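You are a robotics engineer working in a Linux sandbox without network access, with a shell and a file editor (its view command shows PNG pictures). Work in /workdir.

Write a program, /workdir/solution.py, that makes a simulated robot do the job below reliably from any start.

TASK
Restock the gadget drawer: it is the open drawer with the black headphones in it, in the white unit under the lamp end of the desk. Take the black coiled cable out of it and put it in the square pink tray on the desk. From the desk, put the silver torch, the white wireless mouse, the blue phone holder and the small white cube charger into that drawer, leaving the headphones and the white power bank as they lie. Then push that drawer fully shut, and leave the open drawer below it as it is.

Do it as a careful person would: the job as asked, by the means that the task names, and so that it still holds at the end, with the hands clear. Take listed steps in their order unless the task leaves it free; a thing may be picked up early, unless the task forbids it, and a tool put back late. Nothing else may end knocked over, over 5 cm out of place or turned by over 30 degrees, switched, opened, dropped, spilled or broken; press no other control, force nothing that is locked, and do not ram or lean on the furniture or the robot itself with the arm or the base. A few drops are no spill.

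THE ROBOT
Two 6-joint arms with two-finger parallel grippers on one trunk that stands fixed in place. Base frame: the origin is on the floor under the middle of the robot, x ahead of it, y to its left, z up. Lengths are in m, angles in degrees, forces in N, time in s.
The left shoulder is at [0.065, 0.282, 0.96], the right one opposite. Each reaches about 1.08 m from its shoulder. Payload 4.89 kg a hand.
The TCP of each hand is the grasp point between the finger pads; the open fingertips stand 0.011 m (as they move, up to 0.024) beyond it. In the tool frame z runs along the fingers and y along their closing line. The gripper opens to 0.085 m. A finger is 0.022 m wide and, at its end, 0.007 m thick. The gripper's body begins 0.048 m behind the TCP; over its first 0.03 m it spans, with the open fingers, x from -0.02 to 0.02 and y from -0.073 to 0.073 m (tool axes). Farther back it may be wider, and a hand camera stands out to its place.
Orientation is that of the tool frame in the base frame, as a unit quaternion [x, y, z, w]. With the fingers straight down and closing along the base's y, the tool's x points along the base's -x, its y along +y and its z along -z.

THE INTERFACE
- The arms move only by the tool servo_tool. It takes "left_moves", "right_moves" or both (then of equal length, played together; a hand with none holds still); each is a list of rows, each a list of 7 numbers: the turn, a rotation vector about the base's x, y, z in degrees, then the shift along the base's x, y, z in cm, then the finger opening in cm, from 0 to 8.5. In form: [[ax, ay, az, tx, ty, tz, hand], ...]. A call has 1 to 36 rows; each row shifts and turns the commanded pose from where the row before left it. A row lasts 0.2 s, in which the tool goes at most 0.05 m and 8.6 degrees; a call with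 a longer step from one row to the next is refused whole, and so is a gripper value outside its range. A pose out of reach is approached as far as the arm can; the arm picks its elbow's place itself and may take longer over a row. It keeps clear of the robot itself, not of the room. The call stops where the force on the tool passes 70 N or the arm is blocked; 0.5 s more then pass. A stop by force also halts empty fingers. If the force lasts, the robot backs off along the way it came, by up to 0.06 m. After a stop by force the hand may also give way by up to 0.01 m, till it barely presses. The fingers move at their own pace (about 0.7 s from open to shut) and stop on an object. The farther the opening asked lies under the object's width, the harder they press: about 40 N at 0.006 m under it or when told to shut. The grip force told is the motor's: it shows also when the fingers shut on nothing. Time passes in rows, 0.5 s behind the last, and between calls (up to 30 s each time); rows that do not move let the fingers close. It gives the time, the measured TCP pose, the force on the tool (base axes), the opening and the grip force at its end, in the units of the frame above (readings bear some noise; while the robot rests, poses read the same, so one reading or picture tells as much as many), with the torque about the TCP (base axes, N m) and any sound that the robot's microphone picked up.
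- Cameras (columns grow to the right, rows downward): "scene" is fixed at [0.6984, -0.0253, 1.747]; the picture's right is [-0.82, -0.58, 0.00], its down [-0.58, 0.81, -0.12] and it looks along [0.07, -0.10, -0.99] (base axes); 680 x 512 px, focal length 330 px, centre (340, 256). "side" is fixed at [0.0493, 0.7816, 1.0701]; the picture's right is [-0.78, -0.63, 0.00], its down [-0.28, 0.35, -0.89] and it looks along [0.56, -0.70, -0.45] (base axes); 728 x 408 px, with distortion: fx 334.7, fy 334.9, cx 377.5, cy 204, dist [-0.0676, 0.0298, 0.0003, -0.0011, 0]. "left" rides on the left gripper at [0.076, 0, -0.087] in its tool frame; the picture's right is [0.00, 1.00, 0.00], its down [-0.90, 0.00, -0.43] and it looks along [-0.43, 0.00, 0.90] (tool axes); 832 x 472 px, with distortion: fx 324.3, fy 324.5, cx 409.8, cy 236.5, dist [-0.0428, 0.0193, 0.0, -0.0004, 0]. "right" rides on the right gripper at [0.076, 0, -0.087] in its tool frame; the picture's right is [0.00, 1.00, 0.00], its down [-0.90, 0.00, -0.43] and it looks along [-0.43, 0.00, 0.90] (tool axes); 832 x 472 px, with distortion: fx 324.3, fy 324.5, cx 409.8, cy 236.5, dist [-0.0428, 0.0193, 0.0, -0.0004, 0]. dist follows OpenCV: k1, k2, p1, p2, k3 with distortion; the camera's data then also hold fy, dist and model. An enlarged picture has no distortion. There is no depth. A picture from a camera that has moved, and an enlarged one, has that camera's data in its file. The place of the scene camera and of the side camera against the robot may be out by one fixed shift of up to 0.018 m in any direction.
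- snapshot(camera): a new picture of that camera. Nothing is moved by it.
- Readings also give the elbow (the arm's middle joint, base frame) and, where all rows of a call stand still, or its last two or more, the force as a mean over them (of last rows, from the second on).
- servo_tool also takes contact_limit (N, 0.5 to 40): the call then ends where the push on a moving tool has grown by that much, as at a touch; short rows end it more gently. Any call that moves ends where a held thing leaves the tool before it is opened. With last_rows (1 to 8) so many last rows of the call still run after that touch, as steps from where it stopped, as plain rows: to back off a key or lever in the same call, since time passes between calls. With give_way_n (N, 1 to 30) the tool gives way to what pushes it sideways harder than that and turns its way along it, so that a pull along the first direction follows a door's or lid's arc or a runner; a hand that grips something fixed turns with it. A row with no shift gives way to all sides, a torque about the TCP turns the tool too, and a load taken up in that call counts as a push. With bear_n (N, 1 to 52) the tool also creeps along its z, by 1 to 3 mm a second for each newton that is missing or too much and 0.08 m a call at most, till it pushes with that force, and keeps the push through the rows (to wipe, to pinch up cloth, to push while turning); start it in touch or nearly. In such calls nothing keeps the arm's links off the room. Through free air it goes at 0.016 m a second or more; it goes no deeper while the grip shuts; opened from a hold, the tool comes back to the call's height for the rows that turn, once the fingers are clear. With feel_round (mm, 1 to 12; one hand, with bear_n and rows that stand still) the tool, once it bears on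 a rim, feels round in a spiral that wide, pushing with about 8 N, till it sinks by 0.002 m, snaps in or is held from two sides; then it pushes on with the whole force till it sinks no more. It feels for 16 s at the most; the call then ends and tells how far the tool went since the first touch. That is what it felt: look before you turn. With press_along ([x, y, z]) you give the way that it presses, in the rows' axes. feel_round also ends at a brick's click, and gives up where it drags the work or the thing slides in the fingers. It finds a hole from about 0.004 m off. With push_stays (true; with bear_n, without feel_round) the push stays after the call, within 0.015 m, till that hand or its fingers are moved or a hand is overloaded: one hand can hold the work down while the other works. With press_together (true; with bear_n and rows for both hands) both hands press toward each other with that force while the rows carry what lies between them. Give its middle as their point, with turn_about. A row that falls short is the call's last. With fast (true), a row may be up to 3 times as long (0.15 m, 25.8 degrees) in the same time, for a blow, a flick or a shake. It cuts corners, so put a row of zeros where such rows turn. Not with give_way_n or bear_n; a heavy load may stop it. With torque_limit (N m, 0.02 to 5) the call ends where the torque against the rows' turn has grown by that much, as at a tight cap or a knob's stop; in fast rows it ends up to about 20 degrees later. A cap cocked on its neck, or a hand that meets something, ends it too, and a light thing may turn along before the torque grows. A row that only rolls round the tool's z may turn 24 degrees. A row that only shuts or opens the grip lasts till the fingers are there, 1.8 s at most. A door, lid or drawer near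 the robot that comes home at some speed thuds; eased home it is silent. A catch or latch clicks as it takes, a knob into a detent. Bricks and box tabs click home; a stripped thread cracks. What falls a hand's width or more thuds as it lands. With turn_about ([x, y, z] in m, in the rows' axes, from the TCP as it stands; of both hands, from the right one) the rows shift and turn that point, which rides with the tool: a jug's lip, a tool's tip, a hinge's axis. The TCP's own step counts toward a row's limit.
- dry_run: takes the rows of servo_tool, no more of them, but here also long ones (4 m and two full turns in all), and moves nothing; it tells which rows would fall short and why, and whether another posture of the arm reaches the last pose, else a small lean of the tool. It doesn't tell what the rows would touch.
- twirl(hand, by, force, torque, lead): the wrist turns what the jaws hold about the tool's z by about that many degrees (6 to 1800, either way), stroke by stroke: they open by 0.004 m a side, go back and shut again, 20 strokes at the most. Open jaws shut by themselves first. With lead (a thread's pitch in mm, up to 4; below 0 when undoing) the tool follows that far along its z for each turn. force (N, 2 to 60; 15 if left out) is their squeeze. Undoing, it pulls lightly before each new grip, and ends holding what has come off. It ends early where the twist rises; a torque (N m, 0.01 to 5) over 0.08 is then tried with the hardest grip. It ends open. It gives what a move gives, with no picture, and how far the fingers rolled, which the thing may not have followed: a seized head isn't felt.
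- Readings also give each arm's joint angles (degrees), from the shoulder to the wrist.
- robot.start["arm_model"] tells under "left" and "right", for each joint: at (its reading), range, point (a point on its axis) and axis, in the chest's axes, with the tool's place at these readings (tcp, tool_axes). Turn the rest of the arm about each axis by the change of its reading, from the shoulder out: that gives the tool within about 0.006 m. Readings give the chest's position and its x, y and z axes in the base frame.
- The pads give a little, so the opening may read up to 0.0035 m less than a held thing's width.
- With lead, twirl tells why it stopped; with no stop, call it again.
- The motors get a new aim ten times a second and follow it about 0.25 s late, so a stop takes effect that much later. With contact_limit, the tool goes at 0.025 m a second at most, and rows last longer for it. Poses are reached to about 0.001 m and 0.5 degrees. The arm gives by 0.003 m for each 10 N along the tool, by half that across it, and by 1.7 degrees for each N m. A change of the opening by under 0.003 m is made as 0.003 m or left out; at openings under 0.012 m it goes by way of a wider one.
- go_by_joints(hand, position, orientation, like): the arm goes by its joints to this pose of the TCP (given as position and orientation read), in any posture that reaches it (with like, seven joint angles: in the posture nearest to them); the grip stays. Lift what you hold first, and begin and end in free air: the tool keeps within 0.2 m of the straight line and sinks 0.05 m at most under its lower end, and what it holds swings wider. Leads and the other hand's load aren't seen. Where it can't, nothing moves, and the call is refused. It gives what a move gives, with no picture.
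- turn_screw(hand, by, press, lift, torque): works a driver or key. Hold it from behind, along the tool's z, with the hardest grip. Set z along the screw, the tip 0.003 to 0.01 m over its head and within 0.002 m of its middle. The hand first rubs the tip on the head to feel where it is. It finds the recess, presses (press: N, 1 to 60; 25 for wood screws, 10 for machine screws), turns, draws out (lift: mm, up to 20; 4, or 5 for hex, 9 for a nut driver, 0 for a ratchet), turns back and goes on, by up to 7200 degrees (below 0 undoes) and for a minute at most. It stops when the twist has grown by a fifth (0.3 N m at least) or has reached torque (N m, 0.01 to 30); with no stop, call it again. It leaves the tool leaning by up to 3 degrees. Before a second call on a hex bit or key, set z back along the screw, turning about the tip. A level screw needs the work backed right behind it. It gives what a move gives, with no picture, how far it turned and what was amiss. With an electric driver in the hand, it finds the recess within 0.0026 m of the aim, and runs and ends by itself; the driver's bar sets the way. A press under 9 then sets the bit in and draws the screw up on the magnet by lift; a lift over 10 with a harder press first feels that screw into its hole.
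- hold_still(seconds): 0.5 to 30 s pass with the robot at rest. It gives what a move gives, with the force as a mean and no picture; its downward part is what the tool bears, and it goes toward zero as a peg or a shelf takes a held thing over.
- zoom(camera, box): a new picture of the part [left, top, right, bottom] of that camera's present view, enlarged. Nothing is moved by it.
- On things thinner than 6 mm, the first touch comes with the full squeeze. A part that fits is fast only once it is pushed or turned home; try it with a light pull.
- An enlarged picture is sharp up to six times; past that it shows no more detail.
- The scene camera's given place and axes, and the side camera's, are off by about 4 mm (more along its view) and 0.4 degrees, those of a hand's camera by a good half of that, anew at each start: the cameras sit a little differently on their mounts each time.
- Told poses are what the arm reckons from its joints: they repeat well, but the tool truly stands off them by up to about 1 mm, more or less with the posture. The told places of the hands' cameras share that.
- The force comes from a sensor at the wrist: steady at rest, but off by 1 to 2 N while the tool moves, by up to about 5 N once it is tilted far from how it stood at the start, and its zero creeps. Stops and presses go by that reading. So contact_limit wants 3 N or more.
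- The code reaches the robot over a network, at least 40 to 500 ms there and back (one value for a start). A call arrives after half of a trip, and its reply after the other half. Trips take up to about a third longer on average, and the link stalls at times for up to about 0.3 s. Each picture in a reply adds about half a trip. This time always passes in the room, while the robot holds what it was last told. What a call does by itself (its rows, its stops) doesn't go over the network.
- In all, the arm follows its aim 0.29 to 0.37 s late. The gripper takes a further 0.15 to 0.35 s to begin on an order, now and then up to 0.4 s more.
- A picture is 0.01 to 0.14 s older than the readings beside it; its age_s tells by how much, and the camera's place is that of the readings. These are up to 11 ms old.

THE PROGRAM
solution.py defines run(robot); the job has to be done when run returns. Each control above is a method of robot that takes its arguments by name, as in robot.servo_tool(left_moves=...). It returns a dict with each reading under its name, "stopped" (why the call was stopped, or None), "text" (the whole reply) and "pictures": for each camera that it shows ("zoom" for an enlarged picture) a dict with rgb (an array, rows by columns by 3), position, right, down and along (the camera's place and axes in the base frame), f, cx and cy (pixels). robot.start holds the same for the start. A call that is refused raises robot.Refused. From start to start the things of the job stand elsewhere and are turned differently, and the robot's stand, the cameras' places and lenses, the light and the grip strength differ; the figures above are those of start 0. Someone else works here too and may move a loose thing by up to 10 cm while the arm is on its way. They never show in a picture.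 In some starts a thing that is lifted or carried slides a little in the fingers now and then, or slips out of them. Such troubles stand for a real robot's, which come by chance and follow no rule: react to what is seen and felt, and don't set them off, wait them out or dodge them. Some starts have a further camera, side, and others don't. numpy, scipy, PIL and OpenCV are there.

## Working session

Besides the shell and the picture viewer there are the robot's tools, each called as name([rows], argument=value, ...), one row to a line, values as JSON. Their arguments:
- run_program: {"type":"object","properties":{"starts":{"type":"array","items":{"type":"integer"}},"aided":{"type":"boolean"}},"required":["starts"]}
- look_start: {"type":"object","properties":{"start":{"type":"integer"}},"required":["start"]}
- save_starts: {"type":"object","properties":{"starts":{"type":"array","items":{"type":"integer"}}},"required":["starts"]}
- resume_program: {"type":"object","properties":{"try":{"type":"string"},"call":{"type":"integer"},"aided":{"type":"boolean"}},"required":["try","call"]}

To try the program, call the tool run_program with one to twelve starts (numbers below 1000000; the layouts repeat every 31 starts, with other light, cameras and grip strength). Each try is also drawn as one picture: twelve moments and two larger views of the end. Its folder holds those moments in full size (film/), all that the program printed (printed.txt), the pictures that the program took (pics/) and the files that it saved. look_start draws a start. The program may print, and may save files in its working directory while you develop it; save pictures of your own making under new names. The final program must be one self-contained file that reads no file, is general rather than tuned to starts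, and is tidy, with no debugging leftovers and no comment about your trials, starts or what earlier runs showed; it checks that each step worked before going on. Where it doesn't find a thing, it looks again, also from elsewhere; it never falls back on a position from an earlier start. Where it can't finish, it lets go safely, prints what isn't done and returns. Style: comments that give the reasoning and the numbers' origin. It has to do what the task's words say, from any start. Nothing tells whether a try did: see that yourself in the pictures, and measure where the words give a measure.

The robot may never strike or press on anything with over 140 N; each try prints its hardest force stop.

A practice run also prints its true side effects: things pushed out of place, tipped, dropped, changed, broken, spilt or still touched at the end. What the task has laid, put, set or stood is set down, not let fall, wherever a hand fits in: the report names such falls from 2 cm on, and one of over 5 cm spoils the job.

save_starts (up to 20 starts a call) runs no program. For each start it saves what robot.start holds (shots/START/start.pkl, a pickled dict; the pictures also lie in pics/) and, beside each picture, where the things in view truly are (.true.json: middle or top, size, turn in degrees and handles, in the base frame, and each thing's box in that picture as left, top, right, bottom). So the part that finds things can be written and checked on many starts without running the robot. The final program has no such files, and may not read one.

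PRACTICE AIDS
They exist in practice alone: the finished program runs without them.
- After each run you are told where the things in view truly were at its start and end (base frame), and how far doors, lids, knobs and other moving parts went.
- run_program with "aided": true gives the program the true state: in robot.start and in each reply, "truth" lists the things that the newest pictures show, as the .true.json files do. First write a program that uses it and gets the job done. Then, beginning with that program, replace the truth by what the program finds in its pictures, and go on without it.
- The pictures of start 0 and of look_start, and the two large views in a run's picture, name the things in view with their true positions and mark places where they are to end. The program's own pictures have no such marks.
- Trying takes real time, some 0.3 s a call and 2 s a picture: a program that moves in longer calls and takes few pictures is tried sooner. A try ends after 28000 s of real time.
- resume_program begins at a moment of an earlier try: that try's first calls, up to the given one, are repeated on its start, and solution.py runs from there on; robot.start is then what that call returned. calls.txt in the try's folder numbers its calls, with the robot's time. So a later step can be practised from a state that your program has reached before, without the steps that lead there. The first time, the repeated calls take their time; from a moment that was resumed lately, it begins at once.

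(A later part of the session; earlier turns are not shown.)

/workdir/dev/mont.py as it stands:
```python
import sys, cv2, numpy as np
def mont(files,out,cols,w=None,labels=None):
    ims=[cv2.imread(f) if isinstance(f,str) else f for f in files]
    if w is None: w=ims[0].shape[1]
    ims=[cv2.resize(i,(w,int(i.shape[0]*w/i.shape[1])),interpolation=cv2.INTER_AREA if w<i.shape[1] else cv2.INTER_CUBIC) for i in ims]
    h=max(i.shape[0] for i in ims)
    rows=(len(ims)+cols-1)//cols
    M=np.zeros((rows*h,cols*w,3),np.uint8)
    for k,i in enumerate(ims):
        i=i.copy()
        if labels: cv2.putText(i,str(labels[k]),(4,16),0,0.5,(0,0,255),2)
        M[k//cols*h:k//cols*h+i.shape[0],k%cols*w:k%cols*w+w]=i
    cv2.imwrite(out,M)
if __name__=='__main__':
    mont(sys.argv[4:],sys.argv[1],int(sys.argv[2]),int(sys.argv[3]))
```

```bash
cd /workdir; ls -la . dev runs; cat dev/p1_core.py
```

```text
.:
total 40
drwxr-xr-x  8 agent agent 4096 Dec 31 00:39 .
drwxr-xr-x 22 root  root  4096 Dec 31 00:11 ..
drwxr-xr-x  2 agent agent 4096 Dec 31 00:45 dev
drwxr-xr-x  2 agent agent 4096 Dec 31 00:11 pics
drwxr-xr-x  8 agent agent 4096 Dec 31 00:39 runs
drwxr-xr-x 33 agent agent 4096 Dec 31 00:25 shots
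-rw-r--r--  1 agent agent 4652 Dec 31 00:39 solution.py
drwxr-xr-x  3 agent agent 4096 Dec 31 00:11 start0
drwxr-xr-x  2 agent agent 4096 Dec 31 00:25 v

dev:
total 56
drwxr-xr-x 2 agent agent  4096 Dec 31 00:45 .
drwxr-xr-x 8 agent agent  4096 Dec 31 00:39 ..
-rw-r--r-- 1 agent agent  1625 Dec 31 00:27 base_explore.py
-rw-r--r-- 1 agent agent   729 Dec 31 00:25 mont.py
-rw-r--r-- 1 agent agent 16836 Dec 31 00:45 p1_core.py
-rw-r--r-- 1 agent agent   973 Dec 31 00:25 summ.py
-rw-r--r-- 1 agent agent  1068 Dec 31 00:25 summ2.py
-rw-r--r-- 1 agent agent   845 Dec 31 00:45 t_ik.py
-rw-r--r-- 1 agent agent  2826 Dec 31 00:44 u.py

runs:
total 32
drwxr-xr-x 8 agent agent 4096 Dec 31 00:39 .
drwxr-xr-x 8 agent agent 4096 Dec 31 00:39 ..
drwxr-xr-x 4 agent agent 4096 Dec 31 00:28 003_start0
drwxr-xr-x 4 agent agent 4096 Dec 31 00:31 004_start23
drwxr-xr-x 4 agent agent 4096 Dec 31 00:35 005_start2
drwxr-xr-x 4 agent agent 4096 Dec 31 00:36 006_start2
drwxr-xr-x 4 agent agent 4096 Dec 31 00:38 007_start0
drwxr-xr-x 4 agent agent 4096 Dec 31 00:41 008_start0
import itertools
from dataclasses import dataclass, field

import cv2
import numpy as np
from scipy.spatial.transform import Rotation

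# ----------------------------------------------------------------------------------------------
# Sizes of the furniture, in metres. Where it stands is found in the pictures at every start.
# The drawer's frame has its origin in the middle of the front's outer face, x into the unit.
# ----------------------------------------------------------------------------------------------
DESK_Z = 0.734
DRAWER_Z = 0.287              # the drawer's floor
WALL_Z = 0.412                # top of its side walls
FRONT_Z = 0.430               # top of its front, beside the grip notch
FRONT_THICK = 0.016
INNER_HALF, OUTER_HALF, FRONT_HALF = 0.146, 0.157, 0.170
OVERHANG = 0.010              # of the desk's edge over the fronts of shut drawers
TRAY_HALF = np.array([0.075, 0.065])
TRAY_HEIGHT, TRAY_WALL, TRAY_FLOOR = 0.030, 0.004, 0.004


class Stuck(Exception):
    """A step cannot be done from the present state."""


# ----------------------------------------------------------------------------------------------
# Geometry. A pose is (x, y, z of the surface under the thing, yaw); a stance of a hand is
# (x, y, z, yaw, pitch, roll) with zero angles for fingers down and the camera on the robot's
# side. Pitch turns about the closing line, so it keeps both pads flat on an upright side.
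# ----------------------------------------------------------------------------------------------
FINGERS_DOWN = np.diag([-1.0, 1.0, -1.0])


def wrap(angle, period=360.0):
    return (angle + period / 2) % period - period / 2


def turned(xy, yaw):
    c, s = np.cos(np.radians(yaw)), np.sin(np.radians(yaw))
    xy = np.asarray(xy, float)
    return np.stack([c * xy[..., 0] - s * xy[..., 1], s * xy[..., 0] + c * xy[..., 1]], -1)


def to_world(pose, xy):
    pose = np.asarray(pose, float)
    return pose[..., :2] + turned(xy, pose[..., 3])


def to_local(pose, xy):
    return turned(np.asarray(xy, float)[..., :2] - pose[:2], -pose[3])


def at_height(xy, z):
    xy = np.asarray(xy, float)
    return np.concatenate([xy, np.broadcast_to(z, xy.shape[:-1])[..., None]], -1)


def rectangle(x0, x1, y0, y1):
    return np.array([[x0, y0], [x1, y0], [x1, y1], [x0, y1]], float)


def circle(x, y, radius, count=16):
    return np.array([x, y]) + turned([radius, 0.0], np.arange(count) * 360.0 / count)


def along_outline(corners, spacing):
    """Evenly spaced points round a polygon."""
    closed = np.vstack([corners, corners[:1]])
    length = np.r_[0, np.cumsum(np.linalg.norm(np.diff(closed, axis=0), axis=1))]
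    at = np.linspace(0, length[-1], max(8, int(length[-1] / spacing)), endpoint=False)
    return np.stack([np.interp(at, length, column) for column in closed.T], -1)


def grid(*ranges):
    return np.stack(np.meshgrid(*ranges, indexing="ij"), -1).reshape(-1, len(ranges))


def tool_axes(stance):
    angles = np.asarray(stance, float)[..., 3:] * [1, -1, 1]
    matrices = Rotation.from_euler("ZYX", angles.reshape(-1, 3), degrees=True).as_matrix()
    return (matrices @ FINGERS_DOWN).reshape(angles.shape[:-1] + (3, 3))


def raised(stance, by):
    return stance + np.array([0, 0, by, 0, 0, 0])


def tip_reach(opening):
    """How far the fingertips stand beyond the TCP: they swing forward on their links."""
    return np.interp(opening, [0, 0.035, 0.06, 0.085], [0.024, 0.023, 0.019, 0.011])


def hand_balls(opening):
    """The hand's outer shape as rows of x, y, z, radius in the tool frame."""
    tip, half = tip_reach(opening), opening / 2
    link_y, link_z = 0.061 + 0.15 * opening, -0.058 - 0.25 * opening
    balls = []
    for side in (-1, 1):
        for x in (-0.011, 0.0, 0.011):
            balls += [[x, side * half, tip, 0], [x, side * (half + 0.007), tip, 0],
                      [x, side * (half + 0.013), tip - 0.006, 0]]
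        for x in (-0.017, 0.0, 0.017):
            balls += [[x, side * (half + 0.032), tip - 0.043, 0], [x, side * link_y, link_z, 0]]
        # The camera stands out on one side of the gripper, a socket on the other.
        balls += [[x, side * 0.015, z, 0] for x, z in
                  [(0.066, -0.095), (0.089, -0.083), (0.101, -0.104), (-0.053, -0.084)]]
    balls += [[0, 0, z, 0.04] for z in (-0.09, -0.13, -0.17, -0.21, -0.25, -0.28)]
    return np.array(balls)


# ----------------------------------------------------------------------------------------------
# The things. Outlines are in each thing's own frame, x along its length.
# ----------------------------------------------------------------------------------------------
@dataclass
class Hold:
    """One way to take a thing: the point between the pads and the hand's yaw on the thing."""
    point: tuple
    turn: float
    width: float
    cost: float = 0.0


@dataclass
class Thing:
    title: str
    outline: np.ndarray
    height: float
    holds: list = field(default_factory=list)
    slot: tuple = None        # where it is best laid, along the drawer, in the drawer's frame


COIL_X, COIL_OUTER, COIL_INNER = -0.0215, 0.035, 0.0255
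CABLE, TORCH, MOUSE, HOLDER, CHARGER = "cable", "torch", "mouse", "holder", "charger"
TRAY, HEADPHONES, POWER_BANK, MUG, BOTTLE = "tray", "headphones", "power bank", "mug", "bottle"
GADGETS = (TORCH, MOUSE, HOLDER, CHARGER)


def mirrored(half_outline):
    half_outline = np.array(half_outline, float)
    return np.vstack([half_outline, half_outline[::-1] * [1, -1]])


THINGS = {
    # The coil is pinched by its wall, one finger inside: that needs little room in a corner.
    CABLE: Thing("black coiled cable",
                 np.vstack([circle(COIL_X, 0, COIL_OUTER + 0.002)[2:-1],
                            [[0.067, -0.018], [0.067, 0.019]]]), 0.014,
                 [Hold((*(turned([0.030, 0], at) + [COIL_X, 0]), 0.008), at + 90, 0.013,
                       0.3 * abs(at) / 90 + 0.5 * (abs(at) == 60))
                  for at in (60, 90, 120, 150, 180, -150, -120, -90, -60)]),
    TORCH: Thing("silver torch",
                 mirrored([[-0.084, 0.015], [0.022, 0.015], [0.048, 0.022], [0.084, 0.022]]), 0.044,
                 [Hold((0, 0, 0.022), 0, 0.030), Hold((-0.015, 0, 0.022), 0, 0.030, 1.0)],
                 (0.125, 0.066)),
    MOUSE: Thing("white wireless mouse",
                 mirrored([[-0.053, 0.010], [-0.042, 0.024], [-0.020, 0.032], [0.036, 0.029],
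                           [0.053, 0.017]]), 0.035,
                 [Hold((-0.004, 0, 0.015), 0, 0.061)], (0.238, 0.0)),
    HOLDER: Thing("blue phone holder",
                  mirrored([[-0.0295, 0.009], [-0.017, 0.023], [0.017, 0.023], [0.0295, 0.009]]),
                  0.023,
                  [Hold((0, 0, 0.012), 0, 0.046), Hold((0, 0, 0.012), 90, 0.059, 0.6)],
                  (0.125, 0.004)),
    CHARGER: Thing("small white cube charger",
                   mirrored([[-0.0225, 0.007], [-0.0075, 0.014], [0.0225, 0.014]]), 0.026,
                   [Hold((0.0075, 0, 0.013), 0, 0.028)], (0.235, -0.075)),
    TRAY: Thing("pink tray", rectangle(-1, 1, -1, 1) * TRAY_HALF, TRAY_HEIGHT),
    HEADPHONES: Thing("black headphones", rectangle(-0.085, 0.085, -0.085, 0.085), 0.075),
    POWER_BANK: Thing("white power bank", rectangle(-0.072, 0.072, -0.036, 0.036), 0.017),
    MUG: Thing("mug", circle(0, 0, 0.048), 0.097),
    BOTTLE: Thing("bottle", circle(0, 0, 0.040), 0.217),
}


# ----------------------------------------------------------------------------------------------
# Free space
# ----------------------------------------------------------------------------------------------
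class HeightMap:
    """The room as seen from above: every cell is solid up to its height.

    Whatever is clear at one height is then clear above it too, so a hand that fits at the
    bottom of a vertical move fits all the way.
    """
    CELL = 0.002
    ORIGIN = np.array([0.1, -0.9])
    SHAPE = (650, 800)

    def __init__(self):
        self.height = np.zeros(self.SHAPE, np.float32)
        self.levels = self.distances = None

    def cells(self, xy):
        index = np.rint((xy[..., :2] - self.ORIGIN) / self.CELL).astype(int)
        return tuple(np.clip(index[..., k], 0, self.SHAPE[k] - 1) for k in (0, 1))

    def add_mask(self, mask, top):
        self.height[mask] = np.maximum(self.height[mask], top)

    def add(self, pose, outline, top):
        corners = (to_world(pose, outline) - self.ORIGIN)[:, ::-1] / self.CELL
        mask = np.zeros(self.SHAPE, np.uint8)
        cv2.fillPoly(mask, [np.rint(corners * 16).astype(np.int32)], 1, shift=4)
        self.add_mask(mask > 0, top)

    def clearance(self, points):
        """Sideways distance from each point to the nearest solid that reaches its height."""
        if self.levels is None:
            self.levels = np.unique(self.height)
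            self.distances = np.stack(
                [cv2.distanceTransform((self.height < level).astype(np.uint8), cv2.DIST_L2, 5)
                 for level in self.levels] + [np.full(self.SHAPE, 1e3, np.float32)])
        level = np.searchsorted(self.levels, points[..., 2])
        return self.distances[(level, *self.cells(points))] * self.CELL


# ----------------------------------------------------------------------------------------------
# One arm: its reach, and how it is moved
# ----------------------------------------------------------------------------------------------
class Arm:
    def __init__(self, name, link):
        self.name, self.link = name, link
        self.opening = 0.085
        model = link.robot.start["arm_model"][name]
        point, axis = np.array(model["point"]), np.array(model["axis"])
        across = axis[1]

        def in_plane(a, b):
            return np.linalg.norm(np.cross(a - b, across))

        self.shoulder = point[0] + link.robot.start["chest position"]
        self.upper, self.fore = in_plane(point[3], point[1]), in_plane(point[4], point[3])
        self.offset = (point[6] - point[0]) @ across
        self.wrist = abs((point[6] - point[5]) @ axis[5])
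        self.tool = abs((np.array(model["tcp"]) - point[5]) @ axis[6])

    def reading(self, key):
        return self.link.state[f"{self.name}_{key}"]

    @property
    def stance(self):
        axes = Rotation.from_quat(self.reading("orientation")).as_matrix()
        angles = Rotation.from_matrix(axes @ FINGERS_DOWN).as_euler("ZYX", degrees=True)
        return self.unwound(np.r_[self.reading("position"), angles * [1, -1, 1]])

    def posture(self, stances):
        """Solves the arm, elbow up as it starts, for an array of stances.

        Returns a cost that grows toward the end of its reach (infinite beyond it or a joint's
        range), balls round its wrist and forearm, and its heading.
        """
        axes = tool_axes(stances)
        fingers = axes[..., 2]
        centre = stances[..., :3] - self.tool * fingers
        x, y, _ = np.moveaxis(centre - self.shoulder, -1, 0)
        heading = np.arctan2(y, x) - np.arcsin(np.clip(self.offset / np.hypot(x, y), -1, 1))
        out = np.stack([np.cos(heading), np.sin(heading), 0 * heading], -1)
        across = np.cross([0, 0, 1], out)
        link = np.cross(fingers, across)
        link /= np.linalg.norm(link, axis=-1, keepdims=True)
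        knuckle = centre - self.wrist * link
        wrist = knuckle - self.offset * across
        radial, rise = ((wrist - self.shoulder) * out).sum(-1), wrist[..., 2] - self.shoulder[2]
        cos_bend = ((radial ** 2 + rise ** 2 - self.upper ** 2 - self.fore ** 2)
                    / (2 * self.upper * self.fore))
        bend = np.arccos(np.clip(cos_bend, -1, 1))
        lift = np.arctan2(radial, rise) - np.arctan2(self.fore * np.sin(bend),
                                                     self.upper + self.fore * np.cos(bend))
        elbow = self.shoulder + self.upper * (np.sin(lift)[..., None] * out
                                              + np.cos(lift)[..., None] * [0, 0, 1])
        flex = lift + bend + np.arctan2(link[..., 2], (link * out).sum(-1))
        spin = np.arccos(np.clip(-(axes[..., 0] * link).sum(-1), -1, 1))
        lift, bend, flex, spin = np.degrees([lift, bend, flex, spin])
        balls = np.stack([(centre + knuckle) / 2, knuckle, (knuckle + wrist) / 2, wrist,
                          0.75 * wrist + 0.25 * elbow, (wrist + elbow) / 2, elbow], -2)
        # The limits keep some degrees off the ends of the joints' ranges, and the wrist off the
        # plate that the arms stand on.
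        at_plate = (balls[..., 0] < 0.235) & (abs(balls[..., 2] - 0.78) < 0.135)
        fits = ((bend > 11) & (bend < 158) & (lift < 109) & (flex < 255) & (spin < 168)
                & ~at_plate[..., :6].any(-1))
        cost = (np.maximum(0, 32 - bend) / 10) ** 2 + (np.maximum(0, spin - 100) / 60) ** 2
        return np.where(fits, cost, np.inf), balls, np.degrees(heading)

    def unwound(self, stance):
        """The same stance with the yaw that the last joint reaches without passing its stop."""
        heading = self.posture(stance)[2]
        stance = stance.copy()
        stance[..., 3] = heading + wrap(stance[..., 3] - heading)
        return stance

    def room(self, world, stances, opening, load=None, headroom=0.002):
        """Cost of the postures, and the least clearance of hand, wrist and load in each."""
        cost, links, _ = self.posture(stances)
        room = np.zeros(cost.shape)
        fits = np.isfinite(cost)
        balls = hand_balls(opening)
        if load is not None:
            balls = np.vstack([balls, np.c_[load, np.zeros(len(load))]])
        chosen = stances[fits]
        points = chosen[:, None, :3] + balls[:, :3] @ np.swapaxes(tool_axes(chosen), -1, -2)
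        points = np.concatenate([points, links[fits]], 1)
        radius = np.r_[balls[:, 3], np.full(links.shape[-2], 0.06)]
        points[..., 2] -= radius + headroom
        room[fits] = (world.clearance(points) - radius).min(-1, initial=1.0)
        return cost, room

    def rows(self, path, step):
        """Rows for servo_tool through the stances of a path, easing in and out of each leg."""
        stances = [path[0]]
        for a, b in zip(path, path[1:]):
            size = max(np.linalg.norm(b[:3] - a[:3]) / step, np.abs(b[3:] - a[3:]).sum() / 8.0)
            if size > 0.02:
                ramp = [0.4] if size > 1.5 else []
                count = max(1, int(np.ceil(size - 2 * sum(ramp))))
                share = np.cumsum(ramp + [1.0] * count + ramp)
                stances += [a + (b - a) * part for part in share / share[-1]]
        stances = np.array(stances if len(stances) > 1 else stances * 2)
        axes = tool_axes(stances)
        turns = Rotation.from_matrix(axes[1:] @ np.swapaxes(axes[:-1], 1, 2))
        return np.c_[turns.as_rotvec(degrees=True), np.diff(stances[:, :3], axis=0) * 100,
                     np.full(len(turns), self.opening * 100)].tolist()

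    def can_follow(self, path):
        """Asks the robot itself, which knows its own body better than the model above."""
        rows = self.rows(path, 0.045)
        if len(rows) > 36:
            rows = self.merged(rows, -(-len(rows) // 36))
        reply = self.link.robot.dry_run(**{f"{self.name}_moves": rows})
        return "fall short" not in reply["text"]

    @staticmethod
    def merged(rows, count):
        result = []
        for first in range(0, len(rows), count):
            part = np.array(rows[first:first + count])
            turn = Rotation.identity()
            for row in part:
                turn = Rotation.from_rotvec(row[:3], degrees=True) * turn
            result.append([*turn.as_rotvec(degrees=True), *part[:, 3:6].sum(0), part[-1, 6]])
        return np.array(result).tolist()

    def follow(self, path, step=0.045, **options):
        """Moves through the stances. False if the robot stopped or fell short on the way."""
        rows = self.rows([self.stance] + [self.unwound(stance) for stance in path], step)
        for first in range(0, len(rows), 36):
            reply = self.link.servo(**{f"{self.name}_moves": rows[first:first + 36]}, **options)
            if reply["stopped"] or "out of reach" in reply["text"]:
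                return False
        return True

    def set_opening(self, opening):
        self.opening = float(np.clip(opening, 0, 0.085))
        self.link.servo(**{f"{self.name}_moves": [[0, 0, 0, 0, 0, 0, self.opening * 100]]})

    def grips(self):
        """Whether something keeps the fingers from the opening that they were told."""
        return self.reading("gripper_width") > self.opening + 0.003


class Link:
    """The robot, with its latest readings."""

    def __init__(self, robot):
        self.robot, self.state = robot, robot.start

    def servo(self, **arguments):
        self.state = self.robot.servo_tool(**arguments)
        return self.state
```

```bash
cd /workdir; cat dev/u.py; cat dev/summ.py; cat dev/base_explore.py
```

```text
import numpy as np, cv2, json, pickle, sys
sys.path.insert(0,'/workdir/dev')
from summ import truth
from mont import mont
def load(path):
    c=json.load(open(path.replace('.png','.json')))
    for k in ('position','right','down','along'): c[k]=np.array(c[k])
    c['rgb']=cv2.imread(path)[...,::-1].copy()
    return c
def proj(c,P):
    d=np.asarray(P,float)-c['position']; z=d@c['along']; x=d@c['right']/z; y=d@c['down']/z
    k=c.get('dist',[0]*5); r2=x*x+y*y; m=1+k[0]*r2+k[1]*r2*r2
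    xx=x*m+2*k[2]*x*y+k[3]*(r2+2*x*x); yy=y*m+k[2]*(r2+2*y*y)+2*k[3]*x*y
    return np.stack([c['cx']+c['f']*xx, c['cy']+c.get('fy',c['f'])*yy],-1)
def ray(c,uv):
    K=np.array([[c['f'],0,c['cx']],[0,c.get('fy',c['f']),c['cy']],[0,0,1.]])
    n=cv2.undistortPoints(np.array(uv,float).reshape(-1,1,2),K,np.array(c.get('dist',[0]*5),float)).reshape(-1,2)
    return n[:,:1]*c['right']+n[:,1:]*c['down']+c['along']
def onz(c,uv,z):
    r=ray(c,uv); return c['position']+r*((z-c['position'][2])/r[:,2:])
def tri(obs):
    A=np.zeros((3,3)); b=np.zeros(3)
    for c,uv,*o in obs:
        r=ray(c,uv)[0]; r/=np.linalg.norm(r); M=np.eye(3)-np.outer(r,r); p=c['position']-(np.array(o[0]) if o else 0)
        A+=M; b+=M@p
    return np.linalg.solve(A,b)
def ortho(c,z,x0,x1,y0,y1,res=0.001,grid=0.05):
    X,Y=np.meshgrid(np.arange(x0,x1,res),np.arange(y0,y1,res),indexing='ij')
    uv=proj(c,np.stack([X,Y,np.full_like(X,z)],-1)).astype(np.float32)
    im=cv2.remap(c['rgb'][...,::-1].copy(),uv[...,0],uv[...,1],cv2.INTER_CUBIC)
    if grid:
        for x in np.arange(np.ceil(x0/grid)*grid,x1,grid):
            i=int(round((x-x0)/res)); im[i:i+1,::3]=(255,0,0); cv2.putText(im,f'{x:.2f}',(0,i-2),0,0.35,(0,0,255),1)
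        for y in np.arange(np.ceil(y0/grid)*grid,y1,grid):
            j=int(round((y-y0)/res)); im[::3,j:j+1]=(255,0,0); cv2.putText(im,f'{y:.2f}',(j+1,10),0,0.35,(0,0,255),1)
    return im
def off(s):
    dr=truth(s)['left unit middle drawer']['centre']; return np.array([dr[0]-0.608,dr[1]-0.25,0])
def local(c,pose,z,hx,hy,res=0.0002,grid=0.01):
    """picture laid on plane z in the thing's frame: x right, y up"""
    U,V=np.meshgrid(np.arange(-hx,hx,res),np.arange(hy,-hy,-res))
    a=np.radians(pose[2]); X=pose[0]+U*np.cos(a)-V*np.sin(a); Y=pose[1]+U*np.sin(a)+V*np.cos(a)
    uv=proj(c,np.stack([X,Y,np.full_like(X,z)],-1)).astype(np.float32)
    im=cv2.remap(c['rgb'][...,::-1].copy(),uv[...,0],uv[...,1],cv2.INTER_CUBIC)
    if grid:
        for x in np.arange(-np.floor(hx/grid)*grid,hx,grid):
            j=int(round((x+hx)/res)); im[::4,j:j+1]=(255,0,0); cv2.putText(im,f'{x*1000:.0f}',(j+1,10),0,0.35,(0,0,255),1)
        for y in np.arange(-np.floor(hy/grid)*grid,hy,grid):
            i=int(round((hy-y)/res)); im[i:i+1,::4]=(255,0,0); cv2.putText(im,f'{y*1000:.0f}',(0,i-2),0,0.35,(0,0,255),1)
    return im
import pickle, json, glob, sys
import numpy as np
def truth(s):
    T={}
    for f in sorted(glob.glob(f'/workdir/shots/{s}/pics/*.true.json')):
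        for t in json.load(open(f))['things']:
            k=t['name']+('_top' if 'top' in t else '')
            T.setdefault(k,t)
    return T
if __name__=='__main__':
    for s in range(31):
        d=pickle.load(open(f'/workdir/shots/{s}/start.pkl','rb'))
        T=truth(s)
        print('==',s,list(d['pictures']), 'L',d['left_position'],d['left_orientation'],'R',d['right_position'],d['right_orientation'], 'chest',d['chest position'])
        p=d['pictures']['scene']
        print('   scene',p['position'],p['along'],p['rgb'].shape,p['f'],p.get('dist'), 'hand',d['pictures']['left']['rgb'].shape,d['pictures']['left']['f'],d['pictures']['left'].get('dist'))
        for k,t in T.items():
            print('    ',k,t.get('centre',t.get('top')),t.get('size'),t.get('yaw'),t.get('tilt'),t.get('now',''),t.get('axis',''))
import numpy as np, cv2, time, pickle
from scipy.spatial.transform import Rotation as Rot
DOWN=np.diag([-1.,1.,-1.])
def ori(yaw=0,pitch=0,roll=0):
    # pitch>0: fingers point forward (away from the camera side)
    return Rot.from_euler('z',yaw,degrees=True).as_matrix()@Rot.from_euler('y',-pitch,degrees=True).as_matrix()@Rot.from_euler('x',roll,degrees=True).as_matrix()@DOWN
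class B:
    def __init__(s,robot):
        s.r=robot; s.st=robot.start; s.g={'left':8.5,'right':8.5}
    def pose(s,h):
        return np.array(s.st[h+'_position']),Rot.from_quat(s.st[h+'_orientation']).as_matrix()
    def go(s,h,p,R=None,g=None,step=0.045,**kw):
        p0,R0=s.pose(h)
        if R is None: R=R0
        if g is not None: s.g[h]=g
        d=np.array(p)-p0; w=Rot.from_matrix(R@R0.T).as_rotvec(degrees=True)
        n=max(1,int(np.ceil(max(np.linalg.norm(d)/step,np.linalg.norm(w)/8))))
        rows=[[*map(float,w/n),*map(float,d*100/n),s.g[h]]]*n
        while rows:
            t=time.time()
            s.st=s.r.servo_tool(**{h+'_moves':rows[:36]},**kw); rows=rows[36:]
            print(h,'go',np.round(p,3),'->',s.st[h+'_position'],s.st['stopped'],'clock',s.st['clock'],list(s.st.get('pictures',{})),'real',round(time.time()-t,2),'q',s.st[h+'_joint angles'])
        return s.st
    def snap(s,c,name):
        r=s.r.snapshot(camera=c); pickle.dump(r,open(name+'.pkl','wb')); return r['pictures'][c]
def proj(c,P):
    d=np.array(P)-c['position']; x=d@c['right']/(d@c['along']); y=d@c['down']/(d@c['along'])
    k=c.get('dist',[0]*5); r2=x*x+y*y; m=1+k[0]*r2+k[1]*r2*r2
    return c['cx']+c['f']*x*m, c['cy']+c['f']*y*m
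```

View /workdir/start0/pics/000_scene.png

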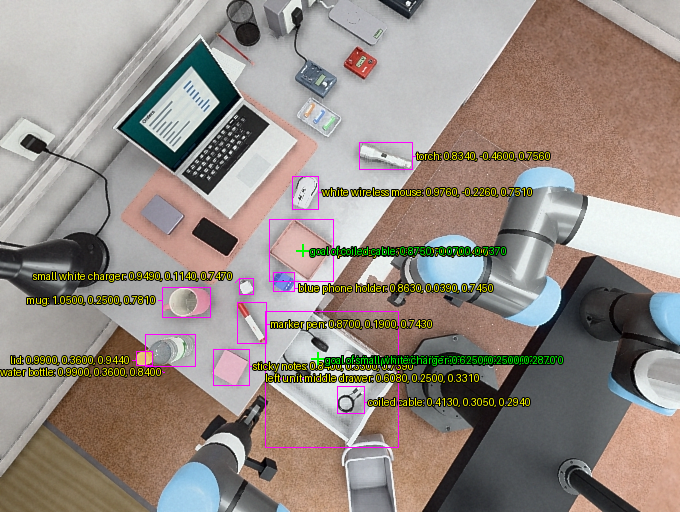

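View /workdir/start0/pics/000_left.png

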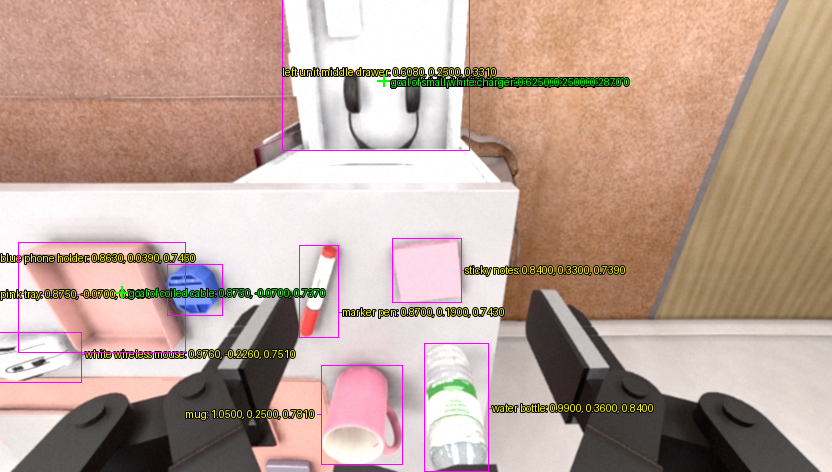

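```bash
cd /workdir; ls runs/*/ runs/*/pics | head -150; ls v | head -80; cat shots/0/pics/000_left.true.json | head -80; cat solution.py
```

```text
runs/003_start0/:
calls.txt
drawer_cable.pkl
drawer_hi.pkl
drawer_lo.pkl
film
film.png
hold.pkl
mouse.pkl
pics
printed.txt
solution.py
torch.pkl

runs/003_start0/pics:
000_left.json
000_left.png
000_right.json
000_right.png
000_scene.json
000_scene.png
000_side.json
000_side.png
002_left.json
002_left.png
004_left.json
004_left.png
007_left.json
007_left.png
008_zoom.json
008_zoom.png
012_left.json
012_left.png
013_zoom.json
013_zoom.png
014_zoom.json
014_zoom.png
018_right.json
018_right.png
019_zoom.json
019_zoom.png
021_right.json
021_right.png
022_zoom.json
022_zoom.png

runs/004_start23/:
a.pkl
b.pkl
c.pkl
calls.txt
d.pkl
film
film.png
pics
printed.txt
solution.py

runs/004_start23/pics:
000_left.json
000_left.png
000_right.json
000_right.png
000_scene.json
000_scene.png
000_side.json
000_side.png
002_right.json
002_right.png
003_zoom.json
003_zoom.png
004_zoom.json
004_zoom.png
006_right.json
006_right.png
009_right.json
009_right.png
010_zoom.json
010_zoom.png
015_right.json
015_right.png
016_zoom.json
016_zoom.png
018_zoom.json
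018_zoom.png
020_zoom.json
020_zoom.png
021_left.json
021_left.png
024_zoom.json
024_zoom.png
025_left.json
025_left.png
027_zoom.json
027_zoom.png
028_left.json
028_left.png

runs/005_start2/:
calls.txt
d.pkl
e.pkl
film
film.png
pics
printed.txt
solution.py

runs/005_start2/pics:
000_left.json
000_left.png
000_right.json
000_right.png
000_scene.json
000_scene.png
000_side.json
000_side.png
004_right.json
004_right.png
005_zoom.json
005_zoom.png
007_zoom.json
007_zoom.png
010_zoom.json
010_zoom.png
012_zoom.json
012_zoom.png
014_zoom.json
014_zoom.png
020_left.json
020_left.png
022_left.json
022_left.png
024_left.json
024_left.png
038_left.json
038_left.png
043_left.json
043_left.png
102_left.json
102_left.png
104_left.json
104_left.png

runs/006_start2/:
a.pkl
b.pkl
calls.txt
film
film.png
a.png
b.png
{"time_s": 0.0, "things": [{"name": "coiled cable", "centre": [0.413, 0.305, 0.294], "size": [0.112, 0.069, 0.014], "yaw": -104.0, "tilt": 0, "foot_top_z": [0.287, 0.301]}, {"name": "pink tray", "top": [0.875, -0.07, 0.737], "size": [0.122, 0.142], "yaw": -90.0}, {"name": "torch", "centre": [0.834, -0.46, 0.756], "size": [0.167, 0.044, 0.044], "yaw": 18.0, "tilt": 0, "foot_top_z": [0.734, 0.778], "handles": [[0.812, -0.468, 0.752]]}, {"name": "inside of the left unit middle drawer", "top": [0.625, 0.25, 0.287], "size": [0.286, 0.53], "yaw": -90.0}, {"name": "white wireless mouse", "centre": [0.976, -0.226, 0.751], "size": [0.107, 0.063, 0.035], "yaw": 101.0, "tilt": 0, "foot_top_z": [0.734, 0.769], "box": [-17, 332, 81, 382]}, {"name": "blue phone holder", "centre": [0.863, 0.039, 0.745], "size": [0.059, 0.046, 0.023], "yaw": 4.0, "tilt": 0, "foot_top_z": [0.734, 0.757], "box": [167, 264, 222, 315]}, {"name": "small white charger", "centre": [0.949, 0.114, 0.747], "size":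 [0.045, 0.028, 0.026], "yaw": 153.0, "tilt": 0, "foot_top_z": [0.734, 0.76]}, {"name": "left unit middle drawer", "centre": [0.608, 0.25, 0.331], "handles": [[0.348, 0.25, 0.4]], "moves": "slides", "axis": [-1.0, 0.0, 0.0], "now": 0.41, "shut_open": [0.0, 0.42], "box": [282, -6, 469, 150]}, {"name": "sticky notes", "centre": [0.84, 0.33, 0.739], "size": [0.076, 0.076, 0.01], "yaw": -82.0, "tilt": 0, "foot_top_z": [0.734, 0.744], "box": [392, 238, 461, 302]}, {"name": "lid", "centre": [0.99, 0.36, 0.944], "size": [0.032, 0.032, 0.013], "yaw": -90.0, "tilt": 0, "foot_top_z": [0.937, 0.95]}, {"name": "marker pen", "centre": [0.87, 0.19, 0.743], "size": [0.135, 0.02, 0.018], "yaw": -20.0, "tilt": 0, "foot_top_z": [0.734, 0.752], "box": [299, 245, 338, 337]}, {"name": "water bottle", "centre": [0.99, 0.36, 0.84], "size": [0.064, 0.064, 0.213], "yaw": -90.0, "tilt": 0, "foot_top_z": [0.734, 0.947], "box": [424, 343, 488, 471]}, {"name": "pink tray", "centre": [0.875, -0.07, 0.749], "size": [0.13, 0.15, 0.03], "yaw": -90.0, "tilt": 0, "foot_top_z": [0.734, 0.764], "box": [18, 242, 185, 352]}, {"name": "mug", "centre": [1.05, 0.25, 0.781], "size": [0.116, 0.078, 0.095], "yaw": 50.0, "tilt": 0, "foot_top_z": [0.734, 0.829], "handles": [[1.085, 0.291, 0.789]], "box": [321, 365, 402, 464]}]}import numpy as np, cv2, time, pickle
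from scipy.spatial.transform import Rotation as Rot
DOWN=np.diag([-1.,1.,-1.])
def ori(yaw=0,pitch=0,roll=0):
    # pitch>0: fingers point forward (away from the camera side)
    return Rot.from_euler('z',yaw,degrees=True).as_matrix()@Rot.from_euler('y',-pitch,degrees=True).as_matrix()@Rot.from_euler('x',roll,degrees=True).as_matrix()@DOWN
class B:
    def __init__(s,robot):
        s.r=robot; s.st=robot.start; s.g={'left':8.5,'right':8.5}
    def pose(s,h):
        return np.array(s.st[h+'_position']),Rot.from_quat(s.st[h+'_orientation']).as_matrix()
    def go(s,h,p,R=None,g=None,step=0.045,**kw):
        p0,R0=s.pose(h)
        if R is None: R=R0
        if g is not None: s.g[h]=g
        d=np.array(p)-p0; w=Rot.from_matrix(R@R0.T).as_rotvec(degrees=True)
        n=max(1,int(np.ceil(max(np.linalg.norm(d)/step,np.linalg.norm(w)/8))))
        rows=[[*map(float,w/n),*map(float,d*100/n),s.g[h]]]*n
        while rows:
            t=time.time()
            s.st=s.r.servo_tool(**{h+'_moves':rows[:36]},**kw); rows=rows[36:]
            print(h,'go',np.round(p,3),'->',s.st[h+'_position'],s.st['stopped'],'clock',s.st['clock'],list(s.st.get('pictures',{})),'real',round(time.time()-t,2),'q',s.st[h+'_joint angles'])
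        return s.st
    def snap(s,c,name):
        r=s.r.snapshot(camera=c); pickle.dump(r,open(name+'.pkl','wb')); return r['pictures'][c]
def proj(c,P):
    d=np.array(P)-c['position']; x=d@c['right']/(d@c['along']); y=d@c['down']/(d@c['along'])
    k=c.get('dist',[0]*5); r2=x*x+y*y; m=1+k[0]*r2+k[1]*r2*r2
    return c['cx']+c['f']*x*m, c['cy']+c['f']*y*m
def run(robot):
    b=B(robot)
    def tr(r,*names):
        t=r['truth']; t=t['things'] if isinstance(t,dict) else t
        for x in t:
            if any(n in x['name'] for n in names) and 'centre' in x: print('    T',{k:v for k,v in x.items() if k not in('box','handles','axis','shut_open','moves')})
    def grip(h,g):
        b.g[h]=g; b.st=robot.servo_tool(**{h+'_moves':[[0,0,0,0,0,0,g]]}); print('  grip',g,b.st[h+'_gripper_width'],b.st[h+'_gripper_force'],b.st[h+'_force'],b.st['stopped'],b.st['clock'])
    def look(h,*n):
        r=robot.snapshot(camera=h); tr(r,*n); r=b.st; print('   F',r[h+'_force'],r[h+'_wrist_torque'],r[h+'_gripper_width'])
    b.go('right',[0.6,-0.4,1.0],ori(0))
    b.go('left',[0.5,0.28,0.8],ori(76,20),g=3.2)
    b.go('left',[0.447,0.32,0.45],ori(76,20)); look('left','cable')
    b.go('left',[0.447,0.316,0.33],ori(76,20)); look('left','cable')
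    b.go('left',[0.447,0.312,0.3155],ori(76,20),step=0.005,contact_limit=5); look('left','cable')
    grip('left',0); look('left','cable')
    b.go('left',[0.447,0.312,0.45]); look('left','cable')
    b.go('left',[0.55,0.25,0.85],ori(-10,20)); look('left','cable')
    b.go('left',[0.80,0.1,0.85],ori(-10,20))
    b.go('left',[0.88,-0.10,0.80],ori(-10,20)); look('left','cable')
    b.go('left',[0.88,-0.10,0.755],ori(-10,20),step=0.004,contact_limit=4); look('left','cable'); print(b.st['text'][-500:])
    grip('left',2.8); look('left','cable')
    b.go('left',[0.86,-0.09,0.85]); look('left','cable')
    b.go('left',[0.55,0.25,0.9],ori(0))
    # torch
    grip('right',6)
    b.go('right',[0.834,-0.46,0.86],ori(18)); look('right','torch')
    b.go('right',[0.834,-0.46,0.762],ori(18),step=0.02); look('right','torch')
    grip('right',1.5); look('right','torch')
    b.go('right',[0.834,-0.46,0.84]); look('right','torch')
    b.go('right',[0.83,-0.30,0.80],ori(0)); look('right','torch')
    b.go('right',[0.83,-0.30,0.75],ori(0),step=0.004,contact_limit=4); look('right','torch')
    grip('right',5); look('right','torch')
    b.go('right',[0.83,-0.30,0.86]); robot.hold_still(seconds=5); look('right','torch')
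    b.go('right',[0.6,-0.4,1.0],ori(0))
    # push
    grip('left',0)
    b.go('left',[0.45,0.25,0.55],ori(0,-15))
    b.go('left',[0.30,0.25,0.47],ori(0,-15)); look('left','drawer')
    b.go('left',[0.30,0.25,0.39],ori(0,0),step=0.02)
    b.go('left',[0.345,0.25,0.39],ori(0),step=0.004,contact_limit=4); look('left','drawer')
    for x in (0.40,0.5,0.6):
        b.go('left',[x,0.25,0.39],ori(0),step=0.01); print('   F',b.st['left_force'])
    look('left','drawer')
    b.go('left',[0.55,0.25,0.39],ori(0),step=0.02)
    b.go('left',[0.55,0.25,0.36],ori(0,45),step=0.02)
    b.go('left',[0.69,0.25,0.36],ori(0,45),step=0.01); look('left','drawer')
    b.go('left',[0.76,0.25,0.36],ori(0,45),step=0.004,contact_limit=20); look('left','drawer'); print(b.st['text'][-500:])
    b.go('left',[0.60,0.25,0.42],ori(0,45),step=0.02);look('left','drawer')
    b.go('left',[0.55,0.25,0.6],ori(0,0),step=0.03);look('left','drawer')
```

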